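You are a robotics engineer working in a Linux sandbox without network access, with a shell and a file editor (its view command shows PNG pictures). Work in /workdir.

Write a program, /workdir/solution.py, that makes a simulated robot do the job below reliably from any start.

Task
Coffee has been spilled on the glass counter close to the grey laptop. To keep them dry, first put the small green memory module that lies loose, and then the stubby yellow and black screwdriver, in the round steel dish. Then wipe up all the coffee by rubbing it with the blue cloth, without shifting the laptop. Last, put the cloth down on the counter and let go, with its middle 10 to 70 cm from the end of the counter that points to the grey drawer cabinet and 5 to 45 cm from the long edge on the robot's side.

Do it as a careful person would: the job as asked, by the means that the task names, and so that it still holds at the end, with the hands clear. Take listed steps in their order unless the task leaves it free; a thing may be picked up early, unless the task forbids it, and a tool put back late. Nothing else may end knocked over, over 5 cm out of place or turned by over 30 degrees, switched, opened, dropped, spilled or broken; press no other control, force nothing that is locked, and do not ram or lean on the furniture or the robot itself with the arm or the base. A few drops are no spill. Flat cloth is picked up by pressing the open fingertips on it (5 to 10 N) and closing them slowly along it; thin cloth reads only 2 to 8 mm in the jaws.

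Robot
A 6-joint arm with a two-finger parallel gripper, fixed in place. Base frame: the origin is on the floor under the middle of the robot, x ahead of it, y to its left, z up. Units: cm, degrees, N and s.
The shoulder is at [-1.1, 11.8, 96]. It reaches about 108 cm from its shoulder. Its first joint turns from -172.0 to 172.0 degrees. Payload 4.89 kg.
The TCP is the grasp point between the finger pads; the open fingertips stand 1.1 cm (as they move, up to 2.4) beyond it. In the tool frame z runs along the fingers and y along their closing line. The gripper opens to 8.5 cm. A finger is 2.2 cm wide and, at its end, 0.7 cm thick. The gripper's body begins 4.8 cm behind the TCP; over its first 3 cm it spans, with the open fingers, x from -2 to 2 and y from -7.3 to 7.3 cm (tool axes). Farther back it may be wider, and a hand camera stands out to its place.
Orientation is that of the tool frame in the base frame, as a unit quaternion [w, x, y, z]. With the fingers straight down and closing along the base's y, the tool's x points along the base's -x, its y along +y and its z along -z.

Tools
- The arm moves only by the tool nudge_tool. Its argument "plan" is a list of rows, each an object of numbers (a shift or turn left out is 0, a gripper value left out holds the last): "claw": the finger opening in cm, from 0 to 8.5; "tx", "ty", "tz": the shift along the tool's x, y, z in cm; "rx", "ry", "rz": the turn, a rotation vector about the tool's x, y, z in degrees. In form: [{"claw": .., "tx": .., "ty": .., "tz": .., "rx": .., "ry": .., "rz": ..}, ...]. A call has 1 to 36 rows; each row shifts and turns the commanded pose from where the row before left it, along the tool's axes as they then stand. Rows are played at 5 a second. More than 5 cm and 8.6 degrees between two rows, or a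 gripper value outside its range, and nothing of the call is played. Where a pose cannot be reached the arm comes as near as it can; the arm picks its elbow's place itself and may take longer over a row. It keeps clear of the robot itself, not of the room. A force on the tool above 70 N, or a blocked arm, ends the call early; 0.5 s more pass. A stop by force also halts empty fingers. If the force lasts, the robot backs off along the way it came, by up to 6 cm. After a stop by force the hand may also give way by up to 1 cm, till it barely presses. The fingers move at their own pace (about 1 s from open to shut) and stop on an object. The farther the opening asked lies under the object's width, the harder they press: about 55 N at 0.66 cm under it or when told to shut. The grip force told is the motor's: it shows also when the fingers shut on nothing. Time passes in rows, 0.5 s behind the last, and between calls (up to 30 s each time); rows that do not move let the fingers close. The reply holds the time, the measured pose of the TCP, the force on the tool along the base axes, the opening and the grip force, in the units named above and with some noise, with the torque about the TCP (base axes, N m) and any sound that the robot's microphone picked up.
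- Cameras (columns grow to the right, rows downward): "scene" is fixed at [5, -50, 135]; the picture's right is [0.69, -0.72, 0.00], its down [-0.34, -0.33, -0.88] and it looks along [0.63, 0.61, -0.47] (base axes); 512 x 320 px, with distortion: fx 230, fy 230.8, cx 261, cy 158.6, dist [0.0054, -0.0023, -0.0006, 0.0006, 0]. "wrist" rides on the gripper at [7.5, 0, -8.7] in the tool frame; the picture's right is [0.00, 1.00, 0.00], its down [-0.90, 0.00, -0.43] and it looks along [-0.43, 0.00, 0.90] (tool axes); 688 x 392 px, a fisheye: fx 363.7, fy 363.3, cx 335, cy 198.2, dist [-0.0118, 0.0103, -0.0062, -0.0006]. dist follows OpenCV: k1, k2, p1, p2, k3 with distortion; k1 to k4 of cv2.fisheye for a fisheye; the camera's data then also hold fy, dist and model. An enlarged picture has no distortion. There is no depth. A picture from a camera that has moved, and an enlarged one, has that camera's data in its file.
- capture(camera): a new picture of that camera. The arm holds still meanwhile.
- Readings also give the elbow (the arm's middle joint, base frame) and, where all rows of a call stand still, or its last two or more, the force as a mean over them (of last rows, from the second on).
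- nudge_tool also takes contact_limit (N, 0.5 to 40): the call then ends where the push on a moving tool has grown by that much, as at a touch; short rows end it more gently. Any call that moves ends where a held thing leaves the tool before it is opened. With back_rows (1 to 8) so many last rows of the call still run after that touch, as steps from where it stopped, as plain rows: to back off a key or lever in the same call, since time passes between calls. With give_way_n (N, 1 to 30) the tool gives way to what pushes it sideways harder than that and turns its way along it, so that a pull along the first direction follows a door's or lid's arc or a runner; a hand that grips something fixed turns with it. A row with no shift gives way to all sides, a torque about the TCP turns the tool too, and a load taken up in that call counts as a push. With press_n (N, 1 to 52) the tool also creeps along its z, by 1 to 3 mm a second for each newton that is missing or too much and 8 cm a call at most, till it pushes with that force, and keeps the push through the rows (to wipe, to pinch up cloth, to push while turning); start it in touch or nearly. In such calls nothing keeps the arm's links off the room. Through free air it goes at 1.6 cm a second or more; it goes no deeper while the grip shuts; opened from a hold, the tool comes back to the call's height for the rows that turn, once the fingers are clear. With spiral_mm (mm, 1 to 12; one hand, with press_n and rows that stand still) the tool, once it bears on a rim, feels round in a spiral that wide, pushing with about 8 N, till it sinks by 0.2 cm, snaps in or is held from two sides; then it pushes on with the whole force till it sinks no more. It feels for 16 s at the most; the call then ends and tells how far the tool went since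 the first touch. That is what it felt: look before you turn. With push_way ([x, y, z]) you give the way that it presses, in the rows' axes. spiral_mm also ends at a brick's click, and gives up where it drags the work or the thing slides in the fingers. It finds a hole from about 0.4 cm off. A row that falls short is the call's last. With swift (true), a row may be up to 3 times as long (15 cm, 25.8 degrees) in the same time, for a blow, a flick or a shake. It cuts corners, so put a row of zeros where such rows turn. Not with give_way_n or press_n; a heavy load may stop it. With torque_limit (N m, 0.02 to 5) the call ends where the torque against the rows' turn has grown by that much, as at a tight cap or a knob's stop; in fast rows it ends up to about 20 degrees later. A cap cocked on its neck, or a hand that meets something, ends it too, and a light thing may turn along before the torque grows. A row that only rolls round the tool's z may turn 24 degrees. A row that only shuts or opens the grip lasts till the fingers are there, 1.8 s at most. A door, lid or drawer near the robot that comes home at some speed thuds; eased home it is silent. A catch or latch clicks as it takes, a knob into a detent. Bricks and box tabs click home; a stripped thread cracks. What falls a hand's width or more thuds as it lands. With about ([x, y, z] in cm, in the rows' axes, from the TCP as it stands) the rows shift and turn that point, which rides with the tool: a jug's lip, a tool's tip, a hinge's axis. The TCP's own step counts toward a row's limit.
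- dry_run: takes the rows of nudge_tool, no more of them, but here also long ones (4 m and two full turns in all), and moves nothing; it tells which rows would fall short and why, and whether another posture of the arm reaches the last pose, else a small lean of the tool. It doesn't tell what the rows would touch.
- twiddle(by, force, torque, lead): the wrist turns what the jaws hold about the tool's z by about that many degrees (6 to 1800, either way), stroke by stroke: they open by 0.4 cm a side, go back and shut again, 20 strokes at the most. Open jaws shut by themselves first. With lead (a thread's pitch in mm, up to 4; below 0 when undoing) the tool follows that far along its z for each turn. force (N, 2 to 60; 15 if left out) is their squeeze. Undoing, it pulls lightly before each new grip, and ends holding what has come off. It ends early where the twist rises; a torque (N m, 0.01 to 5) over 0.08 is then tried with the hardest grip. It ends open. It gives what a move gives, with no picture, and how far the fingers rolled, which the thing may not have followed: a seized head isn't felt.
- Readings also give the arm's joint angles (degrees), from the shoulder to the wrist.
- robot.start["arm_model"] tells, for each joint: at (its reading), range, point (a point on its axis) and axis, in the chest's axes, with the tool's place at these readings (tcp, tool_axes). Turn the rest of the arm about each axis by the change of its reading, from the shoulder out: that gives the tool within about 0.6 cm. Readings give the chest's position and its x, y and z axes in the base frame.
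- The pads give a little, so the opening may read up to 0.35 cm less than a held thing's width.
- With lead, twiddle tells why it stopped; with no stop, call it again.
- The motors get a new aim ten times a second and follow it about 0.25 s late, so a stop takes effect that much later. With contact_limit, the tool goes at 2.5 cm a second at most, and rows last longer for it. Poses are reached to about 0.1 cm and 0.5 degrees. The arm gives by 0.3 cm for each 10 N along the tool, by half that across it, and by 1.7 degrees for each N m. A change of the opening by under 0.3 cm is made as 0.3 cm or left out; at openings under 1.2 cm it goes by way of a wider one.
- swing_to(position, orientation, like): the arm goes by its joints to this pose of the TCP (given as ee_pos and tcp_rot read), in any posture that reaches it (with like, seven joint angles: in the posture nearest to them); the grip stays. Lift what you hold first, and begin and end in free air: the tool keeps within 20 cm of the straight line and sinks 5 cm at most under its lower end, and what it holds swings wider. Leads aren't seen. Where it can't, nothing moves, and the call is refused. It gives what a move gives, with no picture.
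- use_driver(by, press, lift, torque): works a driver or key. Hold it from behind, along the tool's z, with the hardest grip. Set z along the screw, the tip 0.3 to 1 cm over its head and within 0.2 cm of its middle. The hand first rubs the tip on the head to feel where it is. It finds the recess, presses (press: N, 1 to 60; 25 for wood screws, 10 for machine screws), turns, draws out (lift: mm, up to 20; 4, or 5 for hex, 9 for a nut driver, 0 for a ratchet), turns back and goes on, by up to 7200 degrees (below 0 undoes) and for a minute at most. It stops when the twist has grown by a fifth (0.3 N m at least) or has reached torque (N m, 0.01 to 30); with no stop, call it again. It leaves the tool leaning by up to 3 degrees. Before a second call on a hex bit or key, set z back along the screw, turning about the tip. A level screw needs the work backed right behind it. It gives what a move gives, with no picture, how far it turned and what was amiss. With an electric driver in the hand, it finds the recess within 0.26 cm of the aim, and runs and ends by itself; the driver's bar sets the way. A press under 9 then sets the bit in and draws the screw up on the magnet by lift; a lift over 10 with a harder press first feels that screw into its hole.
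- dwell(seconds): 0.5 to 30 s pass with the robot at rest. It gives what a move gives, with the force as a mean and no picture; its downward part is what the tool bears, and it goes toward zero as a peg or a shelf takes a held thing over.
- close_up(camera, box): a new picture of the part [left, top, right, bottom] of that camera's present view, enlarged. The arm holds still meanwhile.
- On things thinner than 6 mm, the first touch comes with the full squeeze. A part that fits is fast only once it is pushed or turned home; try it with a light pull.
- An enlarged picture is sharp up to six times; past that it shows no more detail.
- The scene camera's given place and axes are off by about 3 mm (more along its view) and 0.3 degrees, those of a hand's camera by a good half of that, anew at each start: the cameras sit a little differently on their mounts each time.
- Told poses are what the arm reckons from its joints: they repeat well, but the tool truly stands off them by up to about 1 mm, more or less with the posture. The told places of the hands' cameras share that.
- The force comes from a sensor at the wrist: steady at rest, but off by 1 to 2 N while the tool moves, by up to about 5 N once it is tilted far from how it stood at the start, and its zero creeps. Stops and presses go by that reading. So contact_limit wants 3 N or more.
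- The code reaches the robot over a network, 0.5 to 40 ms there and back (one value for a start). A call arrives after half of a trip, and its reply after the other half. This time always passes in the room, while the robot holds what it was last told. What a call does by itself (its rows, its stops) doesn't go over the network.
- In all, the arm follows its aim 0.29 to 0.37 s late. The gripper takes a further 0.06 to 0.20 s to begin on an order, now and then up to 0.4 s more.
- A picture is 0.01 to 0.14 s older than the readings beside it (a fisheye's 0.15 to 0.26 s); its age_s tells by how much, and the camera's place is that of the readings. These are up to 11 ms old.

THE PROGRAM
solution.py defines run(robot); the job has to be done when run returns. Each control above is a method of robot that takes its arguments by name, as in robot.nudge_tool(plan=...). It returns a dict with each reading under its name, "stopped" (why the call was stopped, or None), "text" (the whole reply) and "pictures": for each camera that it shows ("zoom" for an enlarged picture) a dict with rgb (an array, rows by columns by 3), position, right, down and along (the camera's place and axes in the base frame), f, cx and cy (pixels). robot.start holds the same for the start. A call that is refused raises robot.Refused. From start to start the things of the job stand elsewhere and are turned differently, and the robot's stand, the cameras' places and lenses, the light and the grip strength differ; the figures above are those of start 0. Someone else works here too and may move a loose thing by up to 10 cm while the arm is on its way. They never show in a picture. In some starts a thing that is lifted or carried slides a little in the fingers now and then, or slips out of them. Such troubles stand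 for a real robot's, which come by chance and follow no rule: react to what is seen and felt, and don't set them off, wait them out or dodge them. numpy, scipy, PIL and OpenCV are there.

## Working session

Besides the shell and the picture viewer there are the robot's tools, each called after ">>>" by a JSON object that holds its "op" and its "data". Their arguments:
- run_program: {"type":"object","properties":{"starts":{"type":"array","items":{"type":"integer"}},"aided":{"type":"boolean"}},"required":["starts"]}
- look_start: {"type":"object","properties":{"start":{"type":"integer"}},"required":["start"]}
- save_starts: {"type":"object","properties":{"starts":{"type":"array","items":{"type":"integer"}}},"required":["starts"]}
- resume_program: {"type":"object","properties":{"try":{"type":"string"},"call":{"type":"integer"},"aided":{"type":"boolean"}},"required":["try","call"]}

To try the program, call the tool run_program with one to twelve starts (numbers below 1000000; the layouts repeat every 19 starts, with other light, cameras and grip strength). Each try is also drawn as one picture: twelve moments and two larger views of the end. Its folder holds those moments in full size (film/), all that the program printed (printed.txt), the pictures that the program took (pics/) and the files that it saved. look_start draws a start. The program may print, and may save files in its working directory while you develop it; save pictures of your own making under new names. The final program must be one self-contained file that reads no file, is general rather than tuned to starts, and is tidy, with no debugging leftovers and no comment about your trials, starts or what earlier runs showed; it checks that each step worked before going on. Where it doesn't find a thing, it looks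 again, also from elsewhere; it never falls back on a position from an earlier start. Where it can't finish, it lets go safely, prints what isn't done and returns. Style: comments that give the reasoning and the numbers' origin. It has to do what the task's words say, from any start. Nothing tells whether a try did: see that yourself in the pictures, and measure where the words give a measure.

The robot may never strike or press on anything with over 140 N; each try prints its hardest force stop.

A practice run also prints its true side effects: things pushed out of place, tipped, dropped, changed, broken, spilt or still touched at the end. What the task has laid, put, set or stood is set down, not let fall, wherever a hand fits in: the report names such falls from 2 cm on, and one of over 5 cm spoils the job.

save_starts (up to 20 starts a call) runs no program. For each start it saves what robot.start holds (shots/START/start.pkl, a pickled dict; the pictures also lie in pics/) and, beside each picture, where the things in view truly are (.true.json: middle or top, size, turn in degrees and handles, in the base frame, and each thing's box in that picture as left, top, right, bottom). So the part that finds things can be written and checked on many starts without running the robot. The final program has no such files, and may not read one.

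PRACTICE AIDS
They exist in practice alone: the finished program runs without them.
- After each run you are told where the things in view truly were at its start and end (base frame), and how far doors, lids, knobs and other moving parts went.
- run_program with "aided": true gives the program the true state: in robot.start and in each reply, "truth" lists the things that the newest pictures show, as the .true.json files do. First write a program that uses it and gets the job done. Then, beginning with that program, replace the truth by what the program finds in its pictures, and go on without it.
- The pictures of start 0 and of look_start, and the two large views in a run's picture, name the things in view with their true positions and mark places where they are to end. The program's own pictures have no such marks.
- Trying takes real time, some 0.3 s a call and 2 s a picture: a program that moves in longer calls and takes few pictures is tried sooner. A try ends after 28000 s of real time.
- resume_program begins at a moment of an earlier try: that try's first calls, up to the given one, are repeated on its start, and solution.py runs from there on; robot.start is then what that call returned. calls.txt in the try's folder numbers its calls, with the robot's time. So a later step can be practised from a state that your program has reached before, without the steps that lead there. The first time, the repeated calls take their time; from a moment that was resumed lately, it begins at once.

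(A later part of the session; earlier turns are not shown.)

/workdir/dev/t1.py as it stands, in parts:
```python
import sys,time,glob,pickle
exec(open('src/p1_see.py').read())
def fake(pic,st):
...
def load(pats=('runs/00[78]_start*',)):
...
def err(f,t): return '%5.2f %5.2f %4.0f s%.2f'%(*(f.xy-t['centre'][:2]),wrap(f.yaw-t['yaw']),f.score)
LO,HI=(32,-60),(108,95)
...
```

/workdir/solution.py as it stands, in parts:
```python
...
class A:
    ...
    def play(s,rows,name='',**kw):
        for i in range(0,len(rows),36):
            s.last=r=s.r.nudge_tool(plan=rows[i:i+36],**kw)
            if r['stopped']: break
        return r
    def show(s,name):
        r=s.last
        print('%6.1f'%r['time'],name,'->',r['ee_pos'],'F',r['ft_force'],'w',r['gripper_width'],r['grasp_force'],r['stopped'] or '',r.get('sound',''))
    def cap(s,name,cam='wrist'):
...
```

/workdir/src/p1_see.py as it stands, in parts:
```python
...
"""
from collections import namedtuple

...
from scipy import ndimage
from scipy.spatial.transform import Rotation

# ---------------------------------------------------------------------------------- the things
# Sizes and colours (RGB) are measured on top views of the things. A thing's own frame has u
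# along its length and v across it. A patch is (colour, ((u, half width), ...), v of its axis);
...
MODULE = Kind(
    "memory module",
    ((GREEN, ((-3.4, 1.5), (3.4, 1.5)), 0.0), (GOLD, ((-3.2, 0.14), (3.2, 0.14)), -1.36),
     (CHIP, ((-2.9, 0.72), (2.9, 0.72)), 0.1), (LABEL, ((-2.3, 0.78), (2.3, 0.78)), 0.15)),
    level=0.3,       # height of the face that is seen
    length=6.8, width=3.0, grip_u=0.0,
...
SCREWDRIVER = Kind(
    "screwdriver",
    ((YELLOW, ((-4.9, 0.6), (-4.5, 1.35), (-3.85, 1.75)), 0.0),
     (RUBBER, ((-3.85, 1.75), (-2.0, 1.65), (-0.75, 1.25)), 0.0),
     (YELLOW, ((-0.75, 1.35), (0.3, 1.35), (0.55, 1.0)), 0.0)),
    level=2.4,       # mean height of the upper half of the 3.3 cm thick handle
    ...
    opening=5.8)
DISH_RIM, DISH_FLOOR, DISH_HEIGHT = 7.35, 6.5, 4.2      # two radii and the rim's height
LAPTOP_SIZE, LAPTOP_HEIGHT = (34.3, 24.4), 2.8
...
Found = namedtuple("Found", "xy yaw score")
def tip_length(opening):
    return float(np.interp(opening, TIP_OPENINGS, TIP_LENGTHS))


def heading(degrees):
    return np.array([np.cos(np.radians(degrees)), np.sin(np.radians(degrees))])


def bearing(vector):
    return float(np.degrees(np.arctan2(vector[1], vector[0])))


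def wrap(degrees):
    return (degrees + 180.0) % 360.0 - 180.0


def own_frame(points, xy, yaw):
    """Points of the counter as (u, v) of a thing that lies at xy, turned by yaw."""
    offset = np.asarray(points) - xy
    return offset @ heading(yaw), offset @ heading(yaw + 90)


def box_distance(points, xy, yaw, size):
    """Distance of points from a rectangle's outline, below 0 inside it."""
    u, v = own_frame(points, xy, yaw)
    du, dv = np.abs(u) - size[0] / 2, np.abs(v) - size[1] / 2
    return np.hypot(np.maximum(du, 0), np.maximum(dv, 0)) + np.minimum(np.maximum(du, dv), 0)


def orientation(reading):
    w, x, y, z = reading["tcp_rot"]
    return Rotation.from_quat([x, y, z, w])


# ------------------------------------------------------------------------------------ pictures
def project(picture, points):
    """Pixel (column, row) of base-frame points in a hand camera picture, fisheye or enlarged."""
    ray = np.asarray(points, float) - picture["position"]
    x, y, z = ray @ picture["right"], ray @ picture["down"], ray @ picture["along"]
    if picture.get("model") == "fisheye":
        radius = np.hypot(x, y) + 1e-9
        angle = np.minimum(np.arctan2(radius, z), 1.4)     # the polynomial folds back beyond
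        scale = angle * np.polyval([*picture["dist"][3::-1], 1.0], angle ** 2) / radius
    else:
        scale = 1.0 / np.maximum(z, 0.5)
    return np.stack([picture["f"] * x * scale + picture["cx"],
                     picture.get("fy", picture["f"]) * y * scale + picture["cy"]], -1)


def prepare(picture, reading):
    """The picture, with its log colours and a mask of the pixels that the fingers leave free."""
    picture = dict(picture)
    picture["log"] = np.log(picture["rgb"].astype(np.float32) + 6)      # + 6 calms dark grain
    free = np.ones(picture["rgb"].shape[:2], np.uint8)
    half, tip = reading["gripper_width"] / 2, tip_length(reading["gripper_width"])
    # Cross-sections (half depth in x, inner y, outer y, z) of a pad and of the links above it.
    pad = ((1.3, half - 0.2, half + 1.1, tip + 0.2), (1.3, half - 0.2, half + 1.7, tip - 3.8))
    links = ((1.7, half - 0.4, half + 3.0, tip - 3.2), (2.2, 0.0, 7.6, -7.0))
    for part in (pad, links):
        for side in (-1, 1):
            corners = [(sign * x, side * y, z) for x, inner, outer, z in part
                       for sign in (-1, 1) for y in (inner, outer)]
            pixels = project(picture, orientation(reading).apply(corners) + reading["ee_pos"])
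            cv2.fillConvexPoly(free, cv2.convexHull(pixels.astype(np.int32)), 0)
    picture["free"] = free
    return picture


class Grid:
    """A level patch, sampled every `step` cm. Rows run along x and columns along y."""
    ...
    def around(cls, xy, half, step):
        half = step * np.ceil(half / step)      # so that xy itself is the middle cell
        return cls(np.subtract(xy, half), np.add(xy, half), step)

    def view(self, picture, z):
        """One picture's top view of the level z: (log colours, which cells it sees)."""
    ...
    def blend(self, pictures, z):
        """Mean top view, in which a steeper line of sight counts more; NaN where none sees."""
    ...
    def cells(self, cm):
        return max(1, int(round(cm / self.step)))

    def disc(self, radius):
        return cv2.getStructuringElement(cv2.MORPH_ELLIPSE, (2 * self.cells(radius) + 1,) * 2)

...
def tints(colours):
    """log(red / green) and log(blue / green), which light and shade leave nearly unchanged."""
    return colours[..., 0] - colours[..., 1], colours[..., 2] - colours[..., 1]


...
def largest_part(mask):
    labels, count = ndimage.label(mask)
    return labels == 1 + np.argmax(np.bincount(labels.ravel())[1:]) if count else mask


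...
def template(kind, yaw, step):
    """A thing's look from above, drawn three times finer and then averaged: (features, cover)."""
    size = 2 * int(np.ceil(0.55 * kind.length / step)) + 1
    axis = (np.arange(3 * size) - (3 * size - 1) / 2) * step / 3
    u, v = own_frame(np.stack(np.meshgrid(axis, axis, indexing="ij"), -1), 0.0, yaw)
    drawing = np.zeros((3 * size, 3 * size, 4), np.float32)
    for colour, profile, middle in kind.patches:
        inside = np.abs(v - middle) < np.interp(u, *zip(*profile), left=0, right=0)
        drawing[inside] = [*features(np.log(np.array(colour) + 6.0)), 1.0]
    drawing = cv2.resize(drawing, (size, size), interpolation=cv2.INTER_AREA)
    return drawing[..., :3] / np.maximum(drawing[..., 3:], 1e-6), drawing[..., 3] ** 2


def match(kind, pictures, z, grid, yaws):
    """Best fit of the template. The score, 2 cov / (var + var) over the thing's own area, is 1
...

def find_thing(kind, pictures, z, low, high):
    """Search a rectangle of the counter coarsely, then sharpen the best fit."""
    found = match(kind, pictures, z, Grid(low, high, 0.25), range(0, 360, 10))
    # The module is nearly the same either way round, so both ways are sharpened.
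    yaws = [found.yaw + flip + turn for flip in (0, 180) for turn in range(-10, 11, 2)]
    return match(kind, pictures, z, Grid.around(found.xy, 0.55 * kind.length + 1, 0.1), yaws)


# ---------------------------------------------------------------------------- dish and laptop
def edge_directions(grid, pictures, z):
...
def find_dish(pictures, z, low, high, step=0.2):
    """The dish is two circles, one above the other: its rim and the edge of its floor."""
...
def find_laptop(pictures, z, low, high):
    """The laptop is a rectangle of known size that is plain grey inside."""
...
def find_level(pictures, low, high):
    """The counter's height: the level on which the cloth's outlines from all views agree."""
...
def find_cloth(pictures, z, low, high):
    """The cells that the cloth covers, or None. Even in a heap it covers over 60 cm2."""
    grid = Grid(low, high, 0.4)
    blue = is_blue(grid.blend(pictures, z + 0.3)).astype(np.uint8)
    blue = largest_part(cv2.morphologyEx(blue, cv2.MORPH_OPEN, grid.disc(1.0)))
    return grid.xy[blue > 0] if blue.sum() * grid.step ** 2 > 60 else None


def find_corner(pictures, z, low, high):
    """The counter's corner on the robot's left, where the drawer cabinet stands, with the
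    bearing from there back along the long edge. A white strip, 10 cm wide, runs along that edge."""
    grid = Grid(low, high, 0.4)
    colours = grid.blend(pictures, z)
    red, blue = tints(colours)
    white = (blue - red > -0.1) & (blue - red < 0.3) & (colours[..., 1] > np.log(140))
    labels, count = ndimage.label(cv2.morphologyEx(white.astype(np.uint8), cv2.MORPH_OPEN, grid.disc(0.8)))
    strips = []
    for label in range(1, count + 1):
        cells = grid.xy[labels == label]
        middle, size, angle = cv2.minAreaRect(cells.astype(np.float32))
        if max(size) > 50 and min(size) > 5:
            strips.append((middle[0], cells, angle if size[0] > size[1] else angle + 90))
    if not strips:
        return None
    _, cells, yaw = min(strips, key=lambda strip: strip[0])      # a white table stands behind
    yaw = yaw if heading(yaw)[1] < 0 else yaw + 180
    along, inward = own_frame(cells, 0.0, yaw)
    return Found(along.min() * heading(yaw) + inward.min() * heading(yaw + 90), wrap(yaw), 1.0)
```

View /workdir/tmp/m.png

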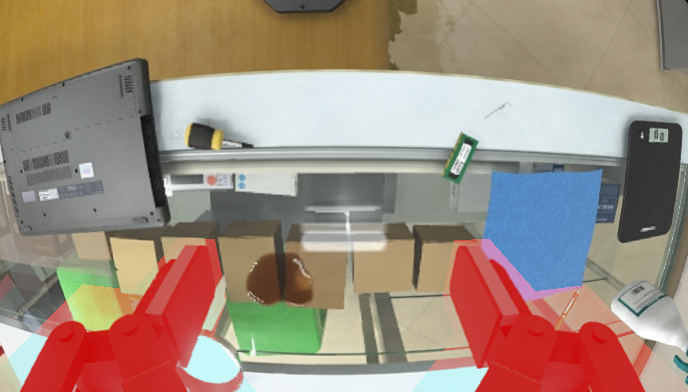

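```bash
cd /workdir; cat > dev/t2.py <<'EOF'
exec(open('dev/t1.py').read().split("if __name__")[0])
D=load(); E=[]; T=[]
for d in D:
    o=''
    for kind,key,nm in ((MODULE,'module','memory'),(SCREWDRIVER,'driver','stubby')):
        for suf in ('','_zoom'):
            c=np.array(d[key]['centre'][:2]); f=find_thing(kind,[d['pics'][nm+suf]],80,c-12,c+12); o+=' | '+err(f,d[key])
            if key=='module': E.append(f.xy-c)
    c=np.array(d['dish']['centre'][:2]); f=find_dish([d['pics']['dish']],80,c-12,c+12)
    print(d['n'],o,np.round(f.xy-c,1),round(f.score,2))
    g=Grid.around(d['off']+(80,1.5),13,0.2); V=[g.view(p,80.1) for p in d['survey']]
    A=np.array([np.where(s,tints(c)[0],np.nan) for c,s in V])
    b=g.blend(d['survey'],80.1); med=np.nan_to_num(np.nanmedian(A,0))
    im=np.clip(np.exp(b)-6,0,255).astype(np.uint8)[...,::-1]
    T.append(np.vstack([im,cv2.applyColorMap(np.clip(med*400,0,255).astype(np.uint8),cv2.COLORMAP_JET)]))
E=np.array(E); print(E[::2].mean(0),E[1::2].mean(0),E.std(0))
T.append(T[0]*0); cv2.imwrite('tmp/m.png',np.vstack([np.hstack(T[:10]),np.hstack(T[10:])]))
EOF
python3 dev/t2.py 2>&1 | grep -v -i warn
```

```text
0  | -0.25 -0.25    1 s0.86 | -0.25 -0.25    1 s0.84 | -0.65 -0.00    1 s0.87 | -0.60  0.10    1 s0.88 [-0.1 -0.2] 0.76
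1  |  0.15  0.25    0 s0.88 |  0.15  0.25    0 s0.86 |  0.10  0.25    0 s0.84 |  0.05  0.25    0 s0.81 [0.5 0.3] 0.71
2  |  0.10  0.00    0 s0.88 |  0.15  0.10    0 s0.85 | -0.15 -0.15    0 s0.92 | -0.10 -0.10    0 s0.90 [0.3 0.1] 0.72
3  | -0.25 -0.00    0 s0.87 | -0.25  0.10    0 s0.86 | -0.55 -0.15   -1 s0.89 | -0.55 -0.10   -1 s0.89 [0.1 0.3] 0.72
4  | -0.10 -0.25   -1 s0.89 | -0.10 -0.15   -1 s0.87 | -0.15 -0.10   -1 s0.82 | -0.15 -0.10   -1 s0.80 [-0.1  0.1] 0.71
5  | -0.15  0.10   -1 s0.88 | -0.10  0.15    1 s0.85 | -0.30  0.05    0 s0.83 | -0.30  0.15   -2 s0.82 [0.3 0.2] 0.74
6  | -0.25 -0.25    0 s0.86 | -0.15 -0.15    0 s0.87 | -0.40 -0.00    3 s0.88 | -0.25 -0.00    1 s0.89 [-0.1 -0.1] 0.71
7  | -0.25 -0.35    1 s0.90 | -0.25 -0.25    1 s0.88 | -0.45 -0.60   -3 s0.90 | -0.35 -0.50   -3 s0.90 [-0.1 -0.3] 0.75
8  | -0.00 -0.15   -1 s0.86 | -0.00 -0.10   -1 s0.83 | -0.10 -0.20   -2 s0.87 | -0.10 -0.10   -2 s0.85 [0.1 0.1] 0.73
9  | -0.10 -0.35    1 s0.86 | -0.10 -0.25    1 s0.84 | -4.10 -1.95 -180 s0.85 | -4.00 -2.00 -178 s0.85 [ 0.1 -0.1] 0.71
10  | -0.20 -0.35   -1 s0.86 | -0.10 -0.25   -1 s0.84 | -3.65 -3.00 -179 s0.82 | -3.55 -2.95 -179 s0.84 [ 0.1 -0.1] 0.76
11  | -0.35 -0.10    0 s0.88 | -0.25  0.00    0 s0.86 | -0.60  0.00    1 s0.90 | -0.55  0.10    1 s0.89 [-0.1  0.1] 0.77
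12  |  0.10 -0.25    0 s0.87 |  0.10 -0.15    0 s0.85 |  0.00 -0.30   -1 s0.83 |  0.00 -0.25   -1 s0.81 [ 0.5 -0.2] 0.73
13  |  0.10  0.10    1 s0.88 |  0.10  0.10    1 s0.86 | -0.20 -0.30   -3 s0.86 | -0.15 -0.25   -3 s0.86 [0.3 0. ] 0.66
14  | -0.15 -0.10   -1 s0.88 | -0.15  0.00   -1 s0.85 | -0.25 -0.10   -3 s0.85 | -0.15 -0.10   -1 s0.83 [ 0.1 -0.1] 0.74
15  |  0.10 -0.25   -1 s0.88 |  0.15 -0.15   -1 s0.87 | -0.25 -0.25   -2 s0.87 | -0.10 -0.25    0 s0.86 [ 0.3 -0.3] 0.73
16  | -0.15  0.15   -1 s0.89 | -0.10  0.15   -1 s0.86 | -0.35  0.15    0 s0.91 | -0.45  0.15    0 s0.90 [0.3 0.2] 0.72
17  | -0.10 -0.00   -1 s0.86 |  0.00  0.10   -1 s0.88 | -0.10  0.10    0 s0.86 | -0.00  0.05    2 s0.83 [0.3 0. ] 0.78
18  |  0.00 -0.15   -1 s0.89 |  0.00 -0.10   -1 s0.90 |  0.00 -0.05   -1 s0.83 |  0.00 -0.10   -1 s0.80 [ 0.3 -0.2] 0.75
[-0.09210526 -0.11578947] [-0.06052632 -0.04473684] [0.14360804 0.17111841]
```

View /workdir/tmp/m.png

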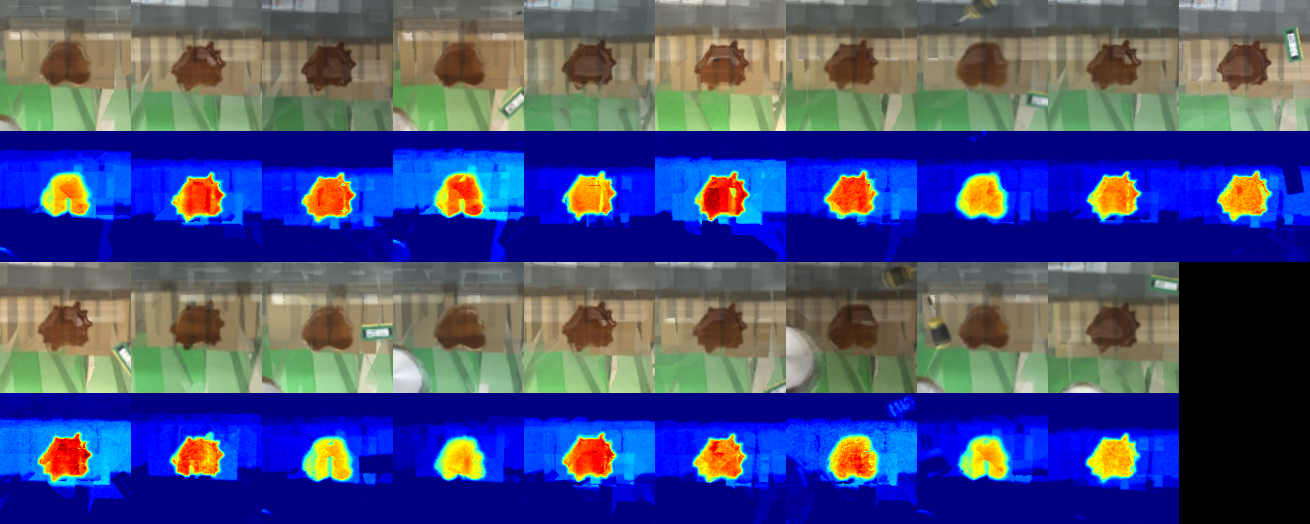

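```bash
cd /workdir; python3 - <<'EOF'
s=open('src/p1_see.py').read()
a=s.index('# Sizes and colours (RGB)'); b=s.index('DISH_RIM, DISH_FLOOR')
s=s[:a]+'''# Sizes and colours (RGB) are measured on top views of the things. A thing's own frame starts
# where it is gripped, with u along its length and v across it. An outline is a list of
# (u, half width). A patch is (colour, outline, v of its axis); later ones cover earlier ones.
Kind = namedtuple("Kind", "name outline patches middle level grips tip_gap max_roll")
Grip = namedtuple("Grip", "turn width opening")      # turn: of the hand against the thing
GREEN, GOLD, CHIP, LABEL = (62, 108, 84), (175, 170, 100), (58, 60, 60), (190, 192, 192)
YELLOW, RUBBER = (195, 175, 90), (60, 60, 60)
BOARD = ((-3.4, 1.5), (3.4, 1.5))
MODULE = Kind(
    "memory module", BOARD,
    ((GREEN, BOARD, 0.0), (GOLD, ((-3.2, 0.14), (3.2, 0.14)), -1.36),
     (CHIP, ((-2.9, 0.72), (2.9, 0.72)), 0.1), (LABEL, ((-2.3, 0.78), (2.3, 0.78)), 0.15)),
    middle=0.2, level=0.3,      # heights of its middle and of the face that is seen
    # Across the board by choice, else end to end. The hand camera is good to about 0.35 cm.
    grips=(Grip(0, 3.0, 4.8), Grip(90, 6.8, 8.3)),
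    tip_gap=0.03, max_roll=0)   # so thin that both fingertips must all but touch the glass
SCREWDRIVER = Kind(
    "screwdriver", ((-2.6, 0.6), (-1.5, 1.75), (0.3, 1.65), (2.8, 1.35), (2.9, 0.3), (7.0, 0.25)),
    ((YELLOW, ((-2.6, 0.6), (-2.2, 1.35), (-1.55, 1.75)), 0.0),
     (RUBBER, ((-1.55, 1.75), (0.3, 1.65), (1.55, 1.25)), 0.0),
     (YELLOW, ((1.55, 1.35), (2.6, 1.35), (2.85, 1.0)), 0.0)),
    middle=1.65, level=2.4,     # its axis, and the mean height of the handle's upper half
    grips=(Grip(0, 3.4, 5.6),),
    tip_gap=0.7, max_roll=14)   # well below the axis, yet above stray screws on the counter
'''+s[b:]
s=s.replace('''    return np.stack([picture["f"] * x * scale + picture["cx"],
                     picture.get("fy", picture["f"]) * y * scale + picture["cy"]], -1)''','''    return np.stack([picture["f"] * x * scale + picture["cx"],
                     picture.get("fy", picture["f"]) * y * scale + picture["cy"]], -1) - 0.5''')
s=s.replace("size = 2 * int(np.ceil(0.55 * kind.length / step)) + 1","size = 2 * int(np.ceil(PATCH_RADIUS / step)) + 1")
s=s.replace("DISH_RIM, DISH_FLOOR, DISH_HEIGHT =","PATCH_RADIUS = 3.8      # holds all patches of either thing\nDISH_RIM, DISH_FLOOR, DISH_HEIGHT =")
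a=s.index('def find_thing'); b=s.index('# ---------------------------------------------------------------------------- dish and laptop')
s=s[:a]+'''def black_tip(pictures, z, found):
    """How much darker than both its sides the place is where the screwdriver's tip would be."""
    grid = Grid.around(found.xy + 6.3 * heading(found.yaw), 2.0, 0.1)
    brightness = grid.blend(pictures, z + SCREWDRIVER.middle)[..., 1]
    u, v = own_frame(grid.xy, found.xy, found.yaw)
    contrasts = [0.0]
    for shift in np.arange(-0.6, 0.7, 0.1):      # 5 degrees of doubt at this distance
        left, middle, right = (brightness[(np.abs(u - 6.3) < 0.6) & (np.abs(v - shift - side) < 0.15)].mean()
                               for side in (-0.6, 0.0, 0.6))
        contrasts.append(np.minimum(left, right) - middle)
    return float(np.nanmax(contrasts))


def find_thing(kind, pictures, z, low, high):
    """Search a rectangle of the counter coarsely, then sharpen the best fit."""
    rough = match(kind, pictures, z, Grid(low, high, 0.25), range(0, 360, 10))
    # Board and handle both look much the same either way round, so both ways are tried.
    grid = Grid.around(rough.xy, PATCH_RADIUS + 1, 0.1)
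    ways = [match(kind, pictures, z, grid, rough.yaw + flip + np.arange(-10, 11, 2)) for flip in (0, 180)]
    if kind is SCREWDRIVER:
        return max(ways, key=lambda way: way.score + black_tip(pictures, z, way))
    return max(ways, key=lambda way: way.score)


'''+s[b:]
a=s.index('def find_corner')
s=s[:a]+'''def find_corner(pictures, z, low, high):
    """The counter's near corner at the drawer cabinet's end, which is the robot's left, or None.
    In the corner's own frame, u runs back along the long edge and v across the counter.
    A white strip, 10 cm wide, runs along that edge; the floor beside it is tan."""
    grid = Grid(low, high, 0.4)
    colours = grid.blend(pictures, z)
    coolness = colours[..., 2] - colours[..., 0]
    white = (coolness > -0.1) & (coolness < 0.3) & (colours[..., 1] > np.log(140))
    labels, count = ndimage.label(cv2.morphologyEx(white.astype(np.uint8), cv2.MORPH_OPEN, grid.disc(0.8)))
    parts = [grid.xy[labels == label] for label in range(1, count + 1)]
    boxes = [cv2.minAreaRect(cells.astype(np.float32)) for cells in parts]
    strips = [box for box in boxes if max(box[1]) > 40 and min(box[1]) > 5]
    if not strips:
        return None
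    middle, size, angle = min(strips, key=lambda box: box[0][0])      # a white table is farther
    yaw = angle if size[0] > size[1] else angle + 90
    yaw = wrap(yaw if heading(yaw)[1] < 0 else yaw + 180)
    # Things that lie on the strip cut it in pieces; every piece in line with it belongs to it.
    pieces = [own_frame(cells, middle, yaw) for cells in parts if len(cells) * grid.step ** 2 > 10]
    end = min(u.min() for u, v in pieces if abs(v.mean()) < min(size) / 2)
    return Found(middle + end * heading(yaw) - min(size) / 2 * heading(yaw + 90), yaw, 1.0)


def median_of_views(maps, seen, least):
    """Median over the views that see a cell; 0 where fewer than `least` do."""
    median = np.ma.median(np.ma.masked_array(maps, ~np.array(seen)), axis=0).filled(0.0)
    return np.where(np.sum(seen, 0) >= least, median, 0.0)


def find_coffee(pictures, z, grid, allowed):
    """The cells that the puddle covers, or None. Its red tint is 0.4 to 0.6, against at most
    0.25 for the cardboard under the glass. The median outvotes glints and red packages."""
    views = [grid.view(picture, z) for picture in pictures]
    red = allowed * median_of_views([tints(colours)[0] for colours, _ in views],
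                                    [seen for _, seen in views], 3)
    smooth = ndimage.gaussian_filter(red, 1.0 / grid.step)
    if smooth.max() < 0.3:
        return None
    labels, _ = ndimage.label(red > 0.6 * smooth.max())
    body = largest_part(smooth > 0.8 * smooth.max())
    near = ndimage.distance_transform_edt(~body) * grid.step < 5      # takes in the splashes
    return grid.xy[ndimage.binary_fill_holes(np.isin(labels, labels[near]) & (labels > 0))]


def find_traces(pictures, z, grid, allowed):
    """The cells with drops or streaks: places that are browner than their surroundings in
    every view. Coffee dims blue far more than red."""
    maps, seens = [], []
    for picture in pictures:
        colours, seen = grid.view(picture, z)
        brown = cv2.GaussianBlur(colours[..., 0] - colours[..., 2], (0, 0), 0.12 / grid.step)
        maps.append(np.where(seen, cv2.morphologyEx(brown, cv2.MORPH_TOPHAT, grid.disc(2.0)), np.inf))
        seens.append(seen)
    strength = np.where(allowed & (np.sum(seens, 0) >= 3), np.min(maps, 0), 0.0)
    return strength
'''
open('src/p1_see.py','w').write(s)
EOF
cat > src/p2_arm.py <<'EOF'


# ------------------------------------------------------------------------------------- the arm
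# A pose is the TCP's place and three angles. Yaw 0 has the camera on the robot's side of the
# fingers; lean tips the fingers away from the camera, roll tips them to the left.
Pose = namedtuple("Pose", "position angles")
FINGERS_DOWN = Rotation.from_quat([0, 1, 0, 0])
STILL = {"tx": 0.0}
MAX_ROWS = 36


class Trouble(Exception):
    """A step cannot be finished."""


def rotation(angles):
    yaw, lean, roll = angles
    return Rotation.from_euler("ZYX", [yaw, -lean, roll], degrees=True) * FINGERS_DOWN


def pose_at(xy, z, angles):
    return Pose(np.array([xy[0], xy[1], z], float), np.array(angles, float))


def shifted(pose, offset):
    return Pose(pose.position + offset, pose.angles)


def backed(pose, distance):
    """The pose drawn back along the fingers."""
    return shifted(pose, rotation(pose.angles).apply([0, 0, -distance]))


def fingertips(opening):
    """The corners of both fingertips (2.2 by 0.7 cm) in the tool frame."""
    return np.array([(x, side * (opening / 2 + y), tip_length(opening))
                     for x in (-1.1, 1.1) for y in (0.0, 0.7) for side in (-1, 1)])


class Arm:
    """Moves in the base frame, made of nudge_tool's rows. `now` is the newest reading."""

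    def __init__(self, robot):
        self.robot, self.now = robot, robot.start
        self.axis = np.add(robot.start["arm_model"]["point"][0], robot.start["chest position"])

    @property
    def pose(self):
        yaw, pitch, roll = (orientation(self.now) * FINGERS_DOWN.inv()).as_euler("ZYX", degrees=True)
        return Pose(np.array(self.now["ee_pos"], float), np.array([yaw, -pitch, roll]))

    def outward(self, xy):
        """Bearing and distance of a place from the first joint's axis."""
        offset = np.asarray(xy)[:2] - self.axis[:2]
        return bearing(offset), float(np.linalg.norm(offset))

    def rows(self, poses, step, turn=8.0):
        """Straight lines through the poses. The angles change evenly, so the wrist never
        takes the short way round through its end stop."""
        rows, last = [], self.pose
        for pose in poses:
            shift, change = pose.position - last.position, pose.angles - last.angles
            count = int(max(np.linalg.norm(shift) / step, np.abs(change).sum() / turn)) + 1
            for i in range(count):
                before, after = (rotation(last.angles + change * k / count) for k in (i, i + 1))
                numbers = [*before.inv().apply(shift / count), *(before.inv() * after).as_rotvec(degrees=True)]
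                rows.append(dict(zip(("tx", "ty", "tz", "rx", "ry", "rz"), map(float, numbers))))
            last = pose
        return rows

    def play(self, rows, **options):
        """Play any number of rows. True if nothing stopped them."""
        for first in range(0, len(rows), MAX_ROWS):
            self.now = self.robot.nudge_tool(plan=rows[first:first + MAX_ROWS], **options)
            if self.now["stopped"]:
                return False
        return True

    def move(self, *poses, step=4.0, claw=None):
        """Go through the poses. Two rows at rest let the arm settle, as a picture is up to
        0.26 s older than the camera's place that comes with it."""
        rows = self.rows(poses, step) + [STILL] * 2
        if claw is not None:
            rows[0] = dict(rows[0], claw=float(claw))
        return self.play(rows)

    def reaches(self, *poses):
        """Whether the arm can go through the poses, with 0.8 cm of reach to spare."""
        poses = [shifted(pose, [*0.8 * heading(self.outward(pose.position)[0]), 0]) for pose in poses]
        verdict = self.robot.dry_run(plan=self.rows(poses, 40.0, 45.0))["text"]
        return "short by" not in verdict

    def feel(self, pose):
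        """Go towards the pose at 1.25 cm/s until something pushes back. True at a touch."""
        return not self.play(self.rows([pose], 0.25), contact_limit=4)

    def set_claw(self, opening):
        self.play([{"claw": float(opening)}] + [STILL] * 3)

    def grips(self, width, slack):
        """Whether the jaws press on something of about this width."""
        return self.now["grasp_force"] > 8 and abs(self.now["gripper_width"] - width) < slack

    def picture(self):
        return prepare(self.robot.capture(camera="wrist")["pictures"]["wrist"], self.now)
EOF
cat > src/p3_job.py <<'EOF'


# ------------------------------------------------------------------------------------- the job
AREA = ((30.0, -65.0), (110.0, 100.0))      # all that the hand camera sees ahead of the robot
GOOD_MATCH = 0.68
GOOD_DISH = 0.3
LOOK_HEIGHT = 17.0      # of the TCP over the glass: the camera then sees 13 cm to all sides
DISH_FLOOR_HEIGHT = 0.15
CARRY_GAP = DISH_HEIGHT + 0.7
CLOTH_LIFT = 18.5       # half the cloth's diagonal (15.6 cm) and the fingertips
PRESS = 7.0             # N, in the middle of what is advised for pinching up cloth
TRIES = 6

Hold = namedtuple("Hold", "kind grip points")      # points: the held thing's underside, tool frame


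def underside(kind, found, z):
    """Points round a lying thing's outline, at the height of its underside; first its grip point."""
    points = [(0.0, 0.0, 0.0)]
    for u, half in kind.outline:
        points += [(u, side * half, max(kind.middle - half, 0.0)) for side in (-1, 1)]
    return Rotation.from_euler("z", found.yaw, degrees=True).apply(points) + [*found.xy, z]


def distance_from(kind, found, points):
    """Distance of points from the rectangle round a lying thing."""
    along, halves = zip(*kind.outline)
    middle = found.xy + (along[0] + along[-1]) / 2 * heading(found.yaw)
    return box_distance(points, middle, found.yaw, (along[-1] - along[0], 2 * max(halves)))


class Job:
    def __init__(self, robot):
        self.arm = Arm(robot)
        self.z = None            # height of the glass
        self.surveys = 0
        self.things = {}         # where each kind was last seen
        self.dish = self.laptop = self.corner = self.cloth = self.coffee = None

    # ----------------------------------------------------------------------------- looking
    def survey(self):
        """Five overlapping pictures of the counter; every other survey takes them from
        different places. The TCP stays 27 cm over the shoulder and within 68 cm of the axis."""
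        arm = self.arm
        shift = self.surveys % 2
        self.surveys += 1
        ys = np.array([48, 29, 10, -9, -28]) - 10 * shift
        height = arm.axis[2] + 27 - 5 * shift
        self.rise(LOOK_HEIGHT)
        pictures = []
        for y in ys if arm.pose.position[1] > ys.mean() else ys[::-1]:
            x = arm.axis[0] + min(54 + 6 * shift, np.sqrt(68.0 ** 2 - y ** 2))
            arm.move(pose_at((x, y), height, (0, -10, 0)))
            pictures.append(arm.picture())
        return pictures

    def get_bearings(self):
        """Find the counter and all that the job needs on it."""
        self.arm.set_claw(8.5)
        pictures = []
        for _ in range(2):
            pictures += self.survey()
            z = self.z = find_level(pictures, *AREA)
            self.corner = find_corner(pictures, z, *AREA)
            self.cloth = find_cloth(pictures, z, *AREA)
            self.dish = find_dish(pictures, z, *AREA)
            self.laptop = find_laptop(pictures, z, *AREA)
            if self.corner is None or self.cloth is None or self.laptop.score < 0.3:
                continue
            grid = Grid(*AREA, 0.3)
            self.coffee = find_coffee(pictures, z, grid, self.on_counter(grid.xy) > 1)
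            if self.coffee is not None:
                self.things = {kind: find_thing(kind, pictures, z, *AREA) for kind in (MODULE, SCREWDRIVER)}
                return
        raise Trouble("the counter with the laptop, the cloth and the coffee was not found")

    def on_counter(self, points):
        """How far points lie inside the counter's end and its long edge on the robot's side."""
        return np.minimum(*own_frame(points, self.corner.xy, self.corner.yaw))

    def rise(self, height):
        """Go up until the TCP is this high over the glass, drawing in where reach runs out."""
        pose = self.arm.pose
        if self.z is not None and pose.position[2] < self.z + height - 1:
            self.arm.move(pose_at(self.within_reach(pose.position[:2]), self.z + height, pose.angles))

    def within_reach(self, xy):
        """With the fingers down, the arm reaches 86 cm from its axis at looking height."""
        direction, distance = self.arm.outward(xy)
        return xy - max(distance - 85, 0) * heading(direction)

    def look_at(self, xy):
        """A picture from above; the camera, 7.5 cm behind the TCP, has the place in its clear half."""
        direction, _ = self.arm.outward(xy)
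        self.rise(LOOK_HEIGHT)
        self.arm.move(pose_at(self.within_reach(xy - 2 * heading(direction)), self.z + LOOK_HEIGHT, (direction, 0, 0)))
        return self.arm.picture()

    def locate(self, finder, last, good, name):
        """Look where a thing was last, allowing for its having been moved by 10 cm. Failing
        that, search the whole counter. Returns the find and the picture that shows it."""
        for attempt in range(3):
            if attempt:
                last = finder(self.survey(), self.z, *AREA)
            picture = self.look_at(last.xy)
            found = finder([picture], self.z, last.xy - 15, last.xy + 15)
            if found.score > 0.7 * good and np.linalg.norm(found.xy - last.xy) > 4:
                picture = self.look_at(found.xy)
                found = finder([picture], self.z, found.xy - 8, found.xy + 8)
            if found.score > good:
                return found, picture
        raise Trouble(f"the {name} was not found")

    def locate_dish(self):
        self.dish, _ = self.locate(find_dish, self.dish, GOOD_DISH, "dish")

    def is_in_dish(self, kind):
        """Find the thing anew, and tell whether it lies within the dish's rim."""
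        found, picture = self.locate(partial(find_thing, kind), self.things[kind], GOOD_MATCH, kind.name)
        self.things[kind] = found
        dish = find_dish([picture], self.z, found.xy - 8, found.xy + 8)
        if dish.score < GOOD_DISH:
            return False
        self.dish = dish
        return np.linalg.norm(found.xy - dish.xy) < DISH_FLOOR

    # ------------------------------------------------------------ module and screwdriver
    def room_for(self, points, kind):
        """Distance of points from the dish, the laptop and the thing that is not of this kind."""
        other = SCREWDRIVER if kind is MODULE else MODULE
        return np.min([np.linalg.norm(points - self.dish.xy, axis=-1) - DISH_RIM,
                       box_distance(points, self.laptop.xy, self.laptop.yaw, LAPTOP_SIZE),
                       distance_from(other, self.things[other], points)], axis=0)

    def grasp_pose(self, kind, grip, angles):
        """The open fingers astride the thing, their lowest corner on the glass."""
        turn = rotation(angles)
        height = -turn.apply(fingertips(grip.opening))[:, 2].min()
        fingers = turn.apply([0, 0, 1])
        xy = self.things[kind].xy + fingers[:2] * (height - kind.middle) / fingers[2]
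        return pose_at(xy, self.z + height, angles)

    def choose_grasp(self, kind):
        """The most upright grasp that is in reach and has room for the fingers. Tipping the
        fingers outward adds about 0.4 cm of reach for each degree."""
        found = self.things[kind]
        outward, _ = self.arm.outward(found.xy)
        options = []
        for grip in kind.grips:
            off = wrap(2 * (found.yaw + grip.turn - outward)) / 2      # the camera stays inboard
            for tilt in range(0, 33, 4):
                lean, roll = tilt * heading(-off)
                pose = self.grasp_pose(kind, grip, (outward + off, lean, np.clip(roll, -kind.max_roll, kind.max_roll)))
                tips = rotation(pose.angles).apply(fingertips(grip.opening)) + pose.position
                cramped = max(0.0, 0.8 - self.room_for(tips[:, :2], kind).min())
                options.append((tilt + grip.turn / 5 + 50 * cramped, grip, pose))
        for _, grip, pose in sorted(options, key=lambda option: option[0]):
            if self.arm.reaches(backed(pose, 6), pose):
                return grip, pose
        raise Trouble(f"the {kind.name} is out of reach")

    def pick(self, kind):
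        """Grip the thing where it was just seen. Returns the hold, or None if that failed."""
        arm = self.arm
        grip, pose = self.choose_grasp(kind)
        arm.move(backed(pose, 10), backed(pose, 6), claw=grip.opening)
        # A last look, lined up as for the grip, in case the thing has been moved meanwhile.
        before = self.things[kind]
        found = find_thing(kind, [arm.picture()], self.z, before.xy - 12, before.xy + 12)
        if found.score < GOOD_MATCH:
            return None
        self.things[kind] = found
        twist = wrap(2 * (found.yaw - before.yaw)) / 2
        if np.linalg.norm(found.xy - before.xy) > 1.5 or abs(twist) > 12:
            return None
        pose = self.grasp_pose(kind, grip, pose.angles + [twist, 0, 0])
        arm.move(backed(pose, 5))

        # The fingertips come forward as they close, so the hand stands back by that much.
        stand_back = tip_length(grip.width) - tip_length(grip.opening) + kind.tip_gap
        z = self.z
        if kind is MODULE:      # only a touch gives the glass's height finely enough
            touched = arm.feel(backed(pose, -1.0))
            z += arm.pose.position[2] - pose.position[2]
            ready = touched and abs(z - self.z) < 0.9 and arm.move(backed(arm.pose, stand_back))
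        else:
            ready = not arm.feel(backed(pose, stand_back))
        if ready:
            arm.set_claw(grip.width - 0.5)      # about 40 N
            if arm.grips(grip.width, 0.45):
                self.z = z
                return Hold(kind, grip, orientation(arm.now).inv().apply(underside(kind, found, z) - arm.pose.position))
            arm.set_claw(grip.opening)
        arm.move(backed(arm.pose, 6), step=1.5)
        return None

    def holding_pose(self, hold, xy, gap, angles):
        """The pose that has the grip point over xy and the thing's lowest point `gap` over the glass."""
        points = rotation(angles).apply(hold.points)
        return pose_at(xy - points[0, :2], self.z + gap - points[:, 2].min(), angles)

    def choose_place(self, hold):
        """Where in the dish the thing and the opening fingers keep clear of the wall. The module
        goes to one side, so that the screwdriver can lie next to it instead of on it."""
        outward, _ = self.arm.outward(self.dish.xy)
        _, lean, roll = self.arm.pose.angles
        spots = Grid.around(self.dish.xy, 4.0, 0.25).xy.reshape(-1, 2)
        options = []
        for off in range(-75, 76, 15):
            turn = rotation((outward + off, lean, roll))
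            origin = turn.apply(hold.points[0])[:2]
            body = spots[:, None] + turn.apply(hold.points)[:, :2] - origin
            tips = spots[:, None] + turn.apply(fingertips(hold.grip.width + 1.0))[:, :2] - origin
            room = DISH_FLOOR - np.linalg.norm(np.hstack([body, tips]) - self.dish.xy, axis=-1).max(1)
            if hold.kind is MODULE:
                aside = np.abs((spots - self.dish.xy) @ heading(outward + off + 90 + hold.grip.turn))
                merit = 4 * np.minimum(room, 0.9) + aside
            else:
                apart = distance_from(MODULE, self.things[MODULE], body).min(1)
                merit = 4 * np.minimum(room, 0.9) + 2 * np.minimum(apart, 0.8) + 0.3 * room
            options.append((merit.max() - abs(off) / 60, spots[np.argmax(merit)], off))
        _, xy, off = max(options, key=lambda option: option[0])
        for tilt in range(0, 28, 3):
            angles = np.array([outward + off, lean, roll]) + [0, *tilt * heading(-off)]
            if self.arm.reaches(self.holding_pose(hold, xy, CARRY_GAP, angles)):
                return xy, angles
        raise Trouble("the dish is out of reach")

    def route(self, start, end):
        """A turning point on the way, chosen so that a thing which slipped out would land
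        neither in the coffee, nor on the laptop, nor near the counter's edge."""
        corners = Grid(np.minimum(start, end) - 18, np.maximum(start, end) + 18, 2.0).xy.reshape(-1, 2)
        farthest = max(self.arm.outward(start)[1], self.arm.outward(end)[1], 87.0)
        corners = corners[np.linalg.norm(corners - self.arm.axis[:2], axis=1) < farthest]
        shares = np.linspace(0, 1, 25)[:, None, None]
        cost = 0.0
        for anchor in (start, end):
            points = anchor + shares * (corners - anchor)
            wet, _ = cKDTree(self.coffee).query(points)
            laptop = box_distance(points, self.laptop.xy, self.laptop.yaw, LAPTOP_SIZE)
            risk = (3 * np.maximum(8 - wet, 0) ** 2 + np.maximum(5 - laptop, 0) ** 2
                    + np.maximum(10 - self.on_counter(points), 0) ** 2)
            cost = cost + np.linalg.norm(corners - anchor, axis=1) * (1 + 0.1 * risk.mean(0))
        return corners[np.argmin(cost)]

    def carry(self, hold, xy, angles):
        """Take the thing to xy just above the height of the rim. True if it is still held."""
        arm = self.arm
        start = arm.pose
        here = (rotation(start.angles).apply(hold.points[0]) + start.position)[:2]
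        corner = self.route(here, xy) if np.linalg.norm(xy - here) > 12 else (here + xy) / 2
        share = np.linalg.norm(corner - here) / (np.linalg.norm(corner - here) + np.linalg.norm(xy - corner) + 1e-6)
        arm.move(self.holding_pose(hold, corner, CARRY_GAP, start.angles + share * (angles - start.angles)),
                 self.holding_pose(hold, xy, CARRY_GAP, angles), step=2.0)
        return arm.grips(hold.grip.width, 0.6)

    def place(self, hold):
        """Lift the held thing, take it to the dish and set it down on the floor of it."""
        arm = self.arm
        lowest = (orientation(arm.now).apply(hold.points) + arm.pose.position)[:, 2].min()
        arm.move(backed(arm.pose, self.z + CARRY_GAP - lowest), step=1.0)
        for _ in range(TRIES):
            if not arm.grips(hold.grip.width, 0.6):
                break
            if not self.carry(hold, *self.choose_place(hold)):
                break
            # The dish may have been moved since it was seen; the place moves with it.
            expected = self.dish.xy
            found = find_dish([arm.picture()], self.z, expected - 12, expected + 12)
            if found.score > GOOD_DISH:
                self.dish = found
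            else:
                self.locate_dish()
            if hold.kind is SCREWDRIVER:
                self.things[MODULE] = self.things[MODULE]._replace(xy=self.things[MODULE].xy + self.dish.xy - expected)
            if found.score <= GOOD_DISH or np.linalg.norm(self.dish.xy - expected) > 1.2:
                continue
            above = shifted(arm.pose, [*(self.dish.xy - expected), 0])
            arm.move(above)
            touched = arm.feel(shifted(above, [0, 0, -CARRY_GAP - 0.7]))
            drop = above.position[2] - arm.pose.position[2]
            if touched and drop > CARRY_GAP - 2.5:      # a stop any higher is on the rim
                break
            arm.move(above, step=1.0)
        else:
            raise Trouble(f"the {hold.kind.name} could not be set down in the dish")
        here = (orientation(arm.now).apply(hold.points[0]) + arm.pose.position)[:2]
        self.things[hold.kind] = self.things[hold.kind]._replace(xy=here)
        arm.set_claw(hold.grip.width + 1.0)
        arm.move(backed(arm.pose, 7), step=1.5)

    def put_in_dish(self, kind):
        for _ in range(TRIES):
            self.arm.set_claw(8.5)
            if self.is_in_dish(kind):
                return
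            hold = self.pick(kind)
            if hold:
                self.place(hold)
            self.rise(LOOK_HEIGHT)
        self.arm.set_claw(8.5)
        if not self.is_in_dish(kind):
            raise Trouble(f"the {kind.name} did not stay in the fingers or in the dish")


def run(robot):
    job = Job(robot)
    job.get_bearings()
    job.put_in_dish(MODULE)
    job.put_in_dish(SCREWDRIVER)
EOF
sed -i 's/^from collections import namedtuple/from collections import namedtuple\nfrom functools import partial/; s/^from scipy.spatial.transform import Rotation/from scipy.spatial import cKDTree\nfrom scipy.spatial.transform import Rotation/' src/p1_see.py
cat > dev/hooks.py <<'EOF'


# ======================= DEV HOOKS =======================
import pickle, sys, traceback
_LOG=open('log.txt','w'); _PICS=[]; _TR={}
def _p(*a): print(*a,file=_LOG,flush=True)
def _f(v):
    if isinstance(v,Found): return 'Found(%.2f,%.2f,%.0f,s%.2f)'%(*v.xy,v.yaw,v.score)
    if isinstance(v,Kind): return v.name
    if isinstance(v,Hold): return 'Hold(%s,%s)'%(v.kind.name,v.grip.turn)
    if isinstance(v,Pose): return 'Pose(%s,%s)'%(np.round(v.position,1),np.round(v.angles))
    if isinstance(v,np.ndarray): return str(np.round(v,2)) if v.size<5 else 'arr%s~%s'%(v.shape,np.round(v.reshape(-1,v.shape[-1]).mean(0)[:2],1))
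    if isinstance(v,dict): return 'pic'
    if isinstance(v,(tuple,list)): return '('+','.join(_f(x) for x in v)+')'
    if isinstance(v,float): return '%.2f'%v
    return str(v)[:40]
class _R:
    def __init__(s,r): s.r=r; s.start=r.start; s.Refused=r.Refused; s.n=0; s.last=r.start
    def __getattr__(s,name):
        def call(**kw):
            r=getattr(s.r,name)(**kw); s.n+=1
            for t in r.get('truth',[]):
                if any(k in t['name'] for k in('memory','stubby','dish','cloth')):
                    o=_TR.get(t['name'])
                    if r.get('pictures') and (o is None or np.linalg.norm(np.subtract(o['centre'],t['centre']))>0.25): _p('      TRUE',t['name'][-12:],t['centre'],t.get('yaw',''),t.get('tilt',''),t.get('lies_open','')); _TR[t['name']]=t
            if name=='nudge_tool' or name=='dwell':
                s.last=r; st=r['stopped'] or ''
                extra=[l for l in r['text'].split('\n') if any(k in l for k in('sound','thud','heard','short'))]
                _p('    #%d t%.0f n%d'%(s.n,r['time'],len(kw.get('plan',[]))),r['ee_pos'],'F',r['ft_force'],'w',r['gripper_width'],r['grasp_force'],st[:110].replace('the force on the tool changed by as much as was asked; the commanded pose now lies on the row','TOUCH'),*extra)
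            elif name=='dry_run': _p('    #%d dry'%s.n,r['text'][:60])
            else: _PICS.append((s.n,s.last,r)); _p('    #%d picture'%s.n)
            return r
        return call
def _wrapf(f,name):
    def g(*a,**k):
        r=f(*a,**k); _p('  '+name,*[_f(x) for x in a if isinstance(x,(Kind,Hold))],'->',_f(r)); return r
    return g
for _n in [n for n in list(globals()) if n.startswith('find_')]: globals()[_n]=_wrapf(globals()[_n],_n)
for _n in ('choose_grasp','pick','choose_place','route','place','is_in_dish','put_in_dish','pinch','wipe','rub','lay_down','inspect','cloth_is_placed'):
    if hasattr(Job,_n): setattr(Job,_n,_wrapf(getattr(Job,_n),_n.upper()))
_run=run
def run(robot):
    r=_R(robot)
    try:
        _run(r)
        if '_after' in globals(): _after(r)
    except Exception: traceback.print_exc(file=sys.stdout); traceback.print_exc(file=_LOG)
    finally:
        _LOG.flush(); pickle.dump(_PICS,open('pics.pkl','wb'))
EOF
cat > dev/build.sh <<'EOF'
#!/bin/bash
cd /workdir; cat src/p1_see.py src/p2_arm.py src/p3_job.py > solution.py
for f in "$@"; do cat dev/$f.py >> solution.py; done
python3 -c "import ast;ast.parse(open('solution.py').read())"
EOF
chmod +x dev/build.sh; dev/build.sh hooks
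cat > dev/t2.py <<'EOF'
exec(open('dev/t1.py').read().split("if __name__")[0])
D=load()
def e2(f,t,du): 
    t=dict(t); t['centre']=np.array(t['centre'][:2])+du*heading(t['yaw']); return err(f,t)
for d in D:
    S=d['survey']; o=''
    c=np.array(d['driver']['centre'][:2])
    for pics in (S,[d['pics']['stubby']]):
        f=find_thing(SCREWDRIVER,pics,80,c-12,c+12); o+=' | '+e2(f,d['driver'],-2.3)+' tip %.2f/%.2f'%(black_tip(pics,80,f),black_tip(pics,80,f._replace(yaw=f.yaw+180)))
    k=find_corner(S,80,LO,HI); g=Grid(LO,HI,.3); cf=find_coffee(S,80,g,np.minimum(*own_frame(g.xy,k.xy,k.yaw))>1)
    # false scores: search pictures that do not show the thing nearby
    fs=[]
    for kind,key in ((MODULE,'module'),(SCREWDRIVER,'driver')):
        b=0
        for p in d['pics']['memory'],d['pics']['stubby'],d['pics']['dish']:
            p=dict(p); p['free']=p['free'].copy(); uv=project(p,np.array(d[key]['centre'])); cv2.circle(p['free'],tuple(int(v) for v in uv),int(7.5*363/np.linalg.norm(p['position']-d[key]['centre'])),0,-1)
            c=p['position'][:2]+[9,0]; b=max(b,find_thing(kind,[p],80,c-15,c+15).score)
        fs.append(round(b,2))
    fd=max(find_dish([p],80,p['position'][:2]+[-6,-15],p['position'][:2]+[24,15]).score for p in (d['pics']['memory'],d['pics']['stubby']) if np.linalg.norm(p['position'][:2]-d['dish']['centre'][:2])>33) if d['n']!=17 else 0
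    print(d['n'],o,'K',np.round(k.xy-d['off'],1),round(k.yaw),'cof',np.round(cf.mean(0)-d['off'],1),round(len(cf)*.09),'false',fs,round(fd,2))
EOF
python3 dev/t2.py
```

```text
0  | -0.38 -0.11   -1 s0.88 tip 0.97/0.00 | -0.58  0.09    1 s0.88 tip 1.03/0.00 K [49.7 84.4] -90 cof [79.2  1.7] 49 false [0.33, 0.57] 0.27
1  |  0.11  0.14    0 s0.88 tip 0.60/0.05 |  0.11  0.29    0 s0.84 tip 1.32/0.16 K [50.6 85.4] -90 cof [80.4  2.2] 63 false [0.36, 0.54] 0.25
2  | -0.01 -0.06   -2 s0.90 tip 0.61/0.00 | -0.01 -0.06    0 s0.92 tip 0.86/0.02 K [50.4 85.4] -90 cof [80.4  2. ] 65 false [0.42, 0.45] 0.3
3  | -0.33 -0.15   -3 s0.87 tip 0.47/0.01 | -0.53 -0.15   -1 s0.89 tip 0.66/0.04 K [50.4 84.8] -90 cof [79.1  2. ] 48 false [0.29, 0.56] 0.2
4  | -0.41 -0.04   -1 s0.86 tip 0.06/0.00 | -0.11 -0.09   -1 s0.81 tip 1.24/0.01 K [50.  84.8] -90 cof [80.   1.8] 62 false [0.44, 0.48] 0.33
5  | -0.06  0.12    0 s0.87 tip 1.11/0.21 | -0.26  0.12   -2 s0.83 tip 1.42/0.24 K [50.6 84.8] -90 cof [80.2  2.1] 65 false [0.42, 0.46] 0.24
6  | -0.23 -0.11    1 s0.88 tip 0.42/0.00 | -0.33 -0.01    1 s0.88 tip 0.37/0.01 K [50.6 84.4] -90 cof [80.   1.7] 62 false [0.36, 0.49] 0.26
7  | -0.20 -0.44   -1 s0.86 tip 0.23/0.00 | -0.30 -0.54   -3 s0.90 tip 0.04/0.00 K [49.8 84.8] -90 cof [80.2  1.6] 64 false [0.37, 0.55] 0.25
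8  | -0.21  0.03   -2 s0.87 tip 0.36/0.00 | -0.11 -0.17   -2 s0.87 tip 1.41/0.07 K [50.2 85. ] -90 cof [80.1  1.8] 63 false [0.43, 0.5] 0.28
9  |  0.00 -0.21    0 s0.90 tip 0.25/0.00 |  0.10 -0.06    2 s0.84 tip 0.25/0.00 K [49.4 84.8] -89 cof [80.1  1.7] 66 false [0.33, 0.46] 0.24
10  | -0.11 -0.14   -1 s0.89 tip 0.50/0.02 | -0.21  0.01    1 s0.82 tip 0.66/0.00 K [50.6 84.2] -90 cof [80.   1.7] 66 false [0.33, 0.54] 0.36
11  | -0.52  0.09   -1 s0.89 tip 1.02/0.03 | -0.52  0.09    1 s0.91 tip 0.98/0.10 K [50.  84.8] -90 cof [79.3  2.5] 50 false [0.43, 0.51] 0.28
12  |  0.10 -0.13   -1 s0.89 tip 0.44/0.00 |  0.05 -0.28   -1 s0.84 tip 1.36/0.01 K [50.8 84.8] -90 cof [79.   1.7] 39 false [0.33, 0.58] 0.25
13  |  0.13 -0.19   -1 s0.88 tip 0.48/0.00 | -0.07 -0.19   -3 s0.86 tip 0.77/0.12 K [50.4 85. ] -90 cof [79.4  1.9] 39 false [0.32, 0.52] 0.34
14  | -0.32 -0.25   -1 s0.88 tip 0.58/0.01 | -0.17 -0.05   -1 s0.85 tip 1.01/0.12 K [50.2 84.6] -90 cof [80.   1.7] 65 false [0.34, 0.44] 0.26
15  |  0.22 -0.35    0 s0.86 tip 0.97/0.00 | -0.13 -0.25   -2 s0.87 tip 1.04/0.23 K [50.6 84.4] -90 cof [80.3  1.6] 65 false [0.39, 0.51] 0.3
16  | -0.39  0.16    0 s0.90 tip 0.72/0.01 | -0.39  0.16    0 s0.91 tip 1.03/0.12 K [50.2 85.4] -90 cof [80.2  2.1] 65 false [0.38, 0.45] 0.23
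17  | -0.16  0.31    4 s0.87 tip 0.63/0.01 | -0.01  0.16    0 s0.86 tip 0.66/0.00 K [49.8 85.2] -90 cof [79.2  2.3] 43 false [0.4, 0.58] 0
18  | -0.24 -0.38   -1 s0.87 tip 0.62/0.00 |  0.01 -0.08   -1 s0.83 tip 1.24/0.23 K [49.3 84.8] -89 cof [80.2  1.7] 63 false [0.3, 0.49] 0.23
```

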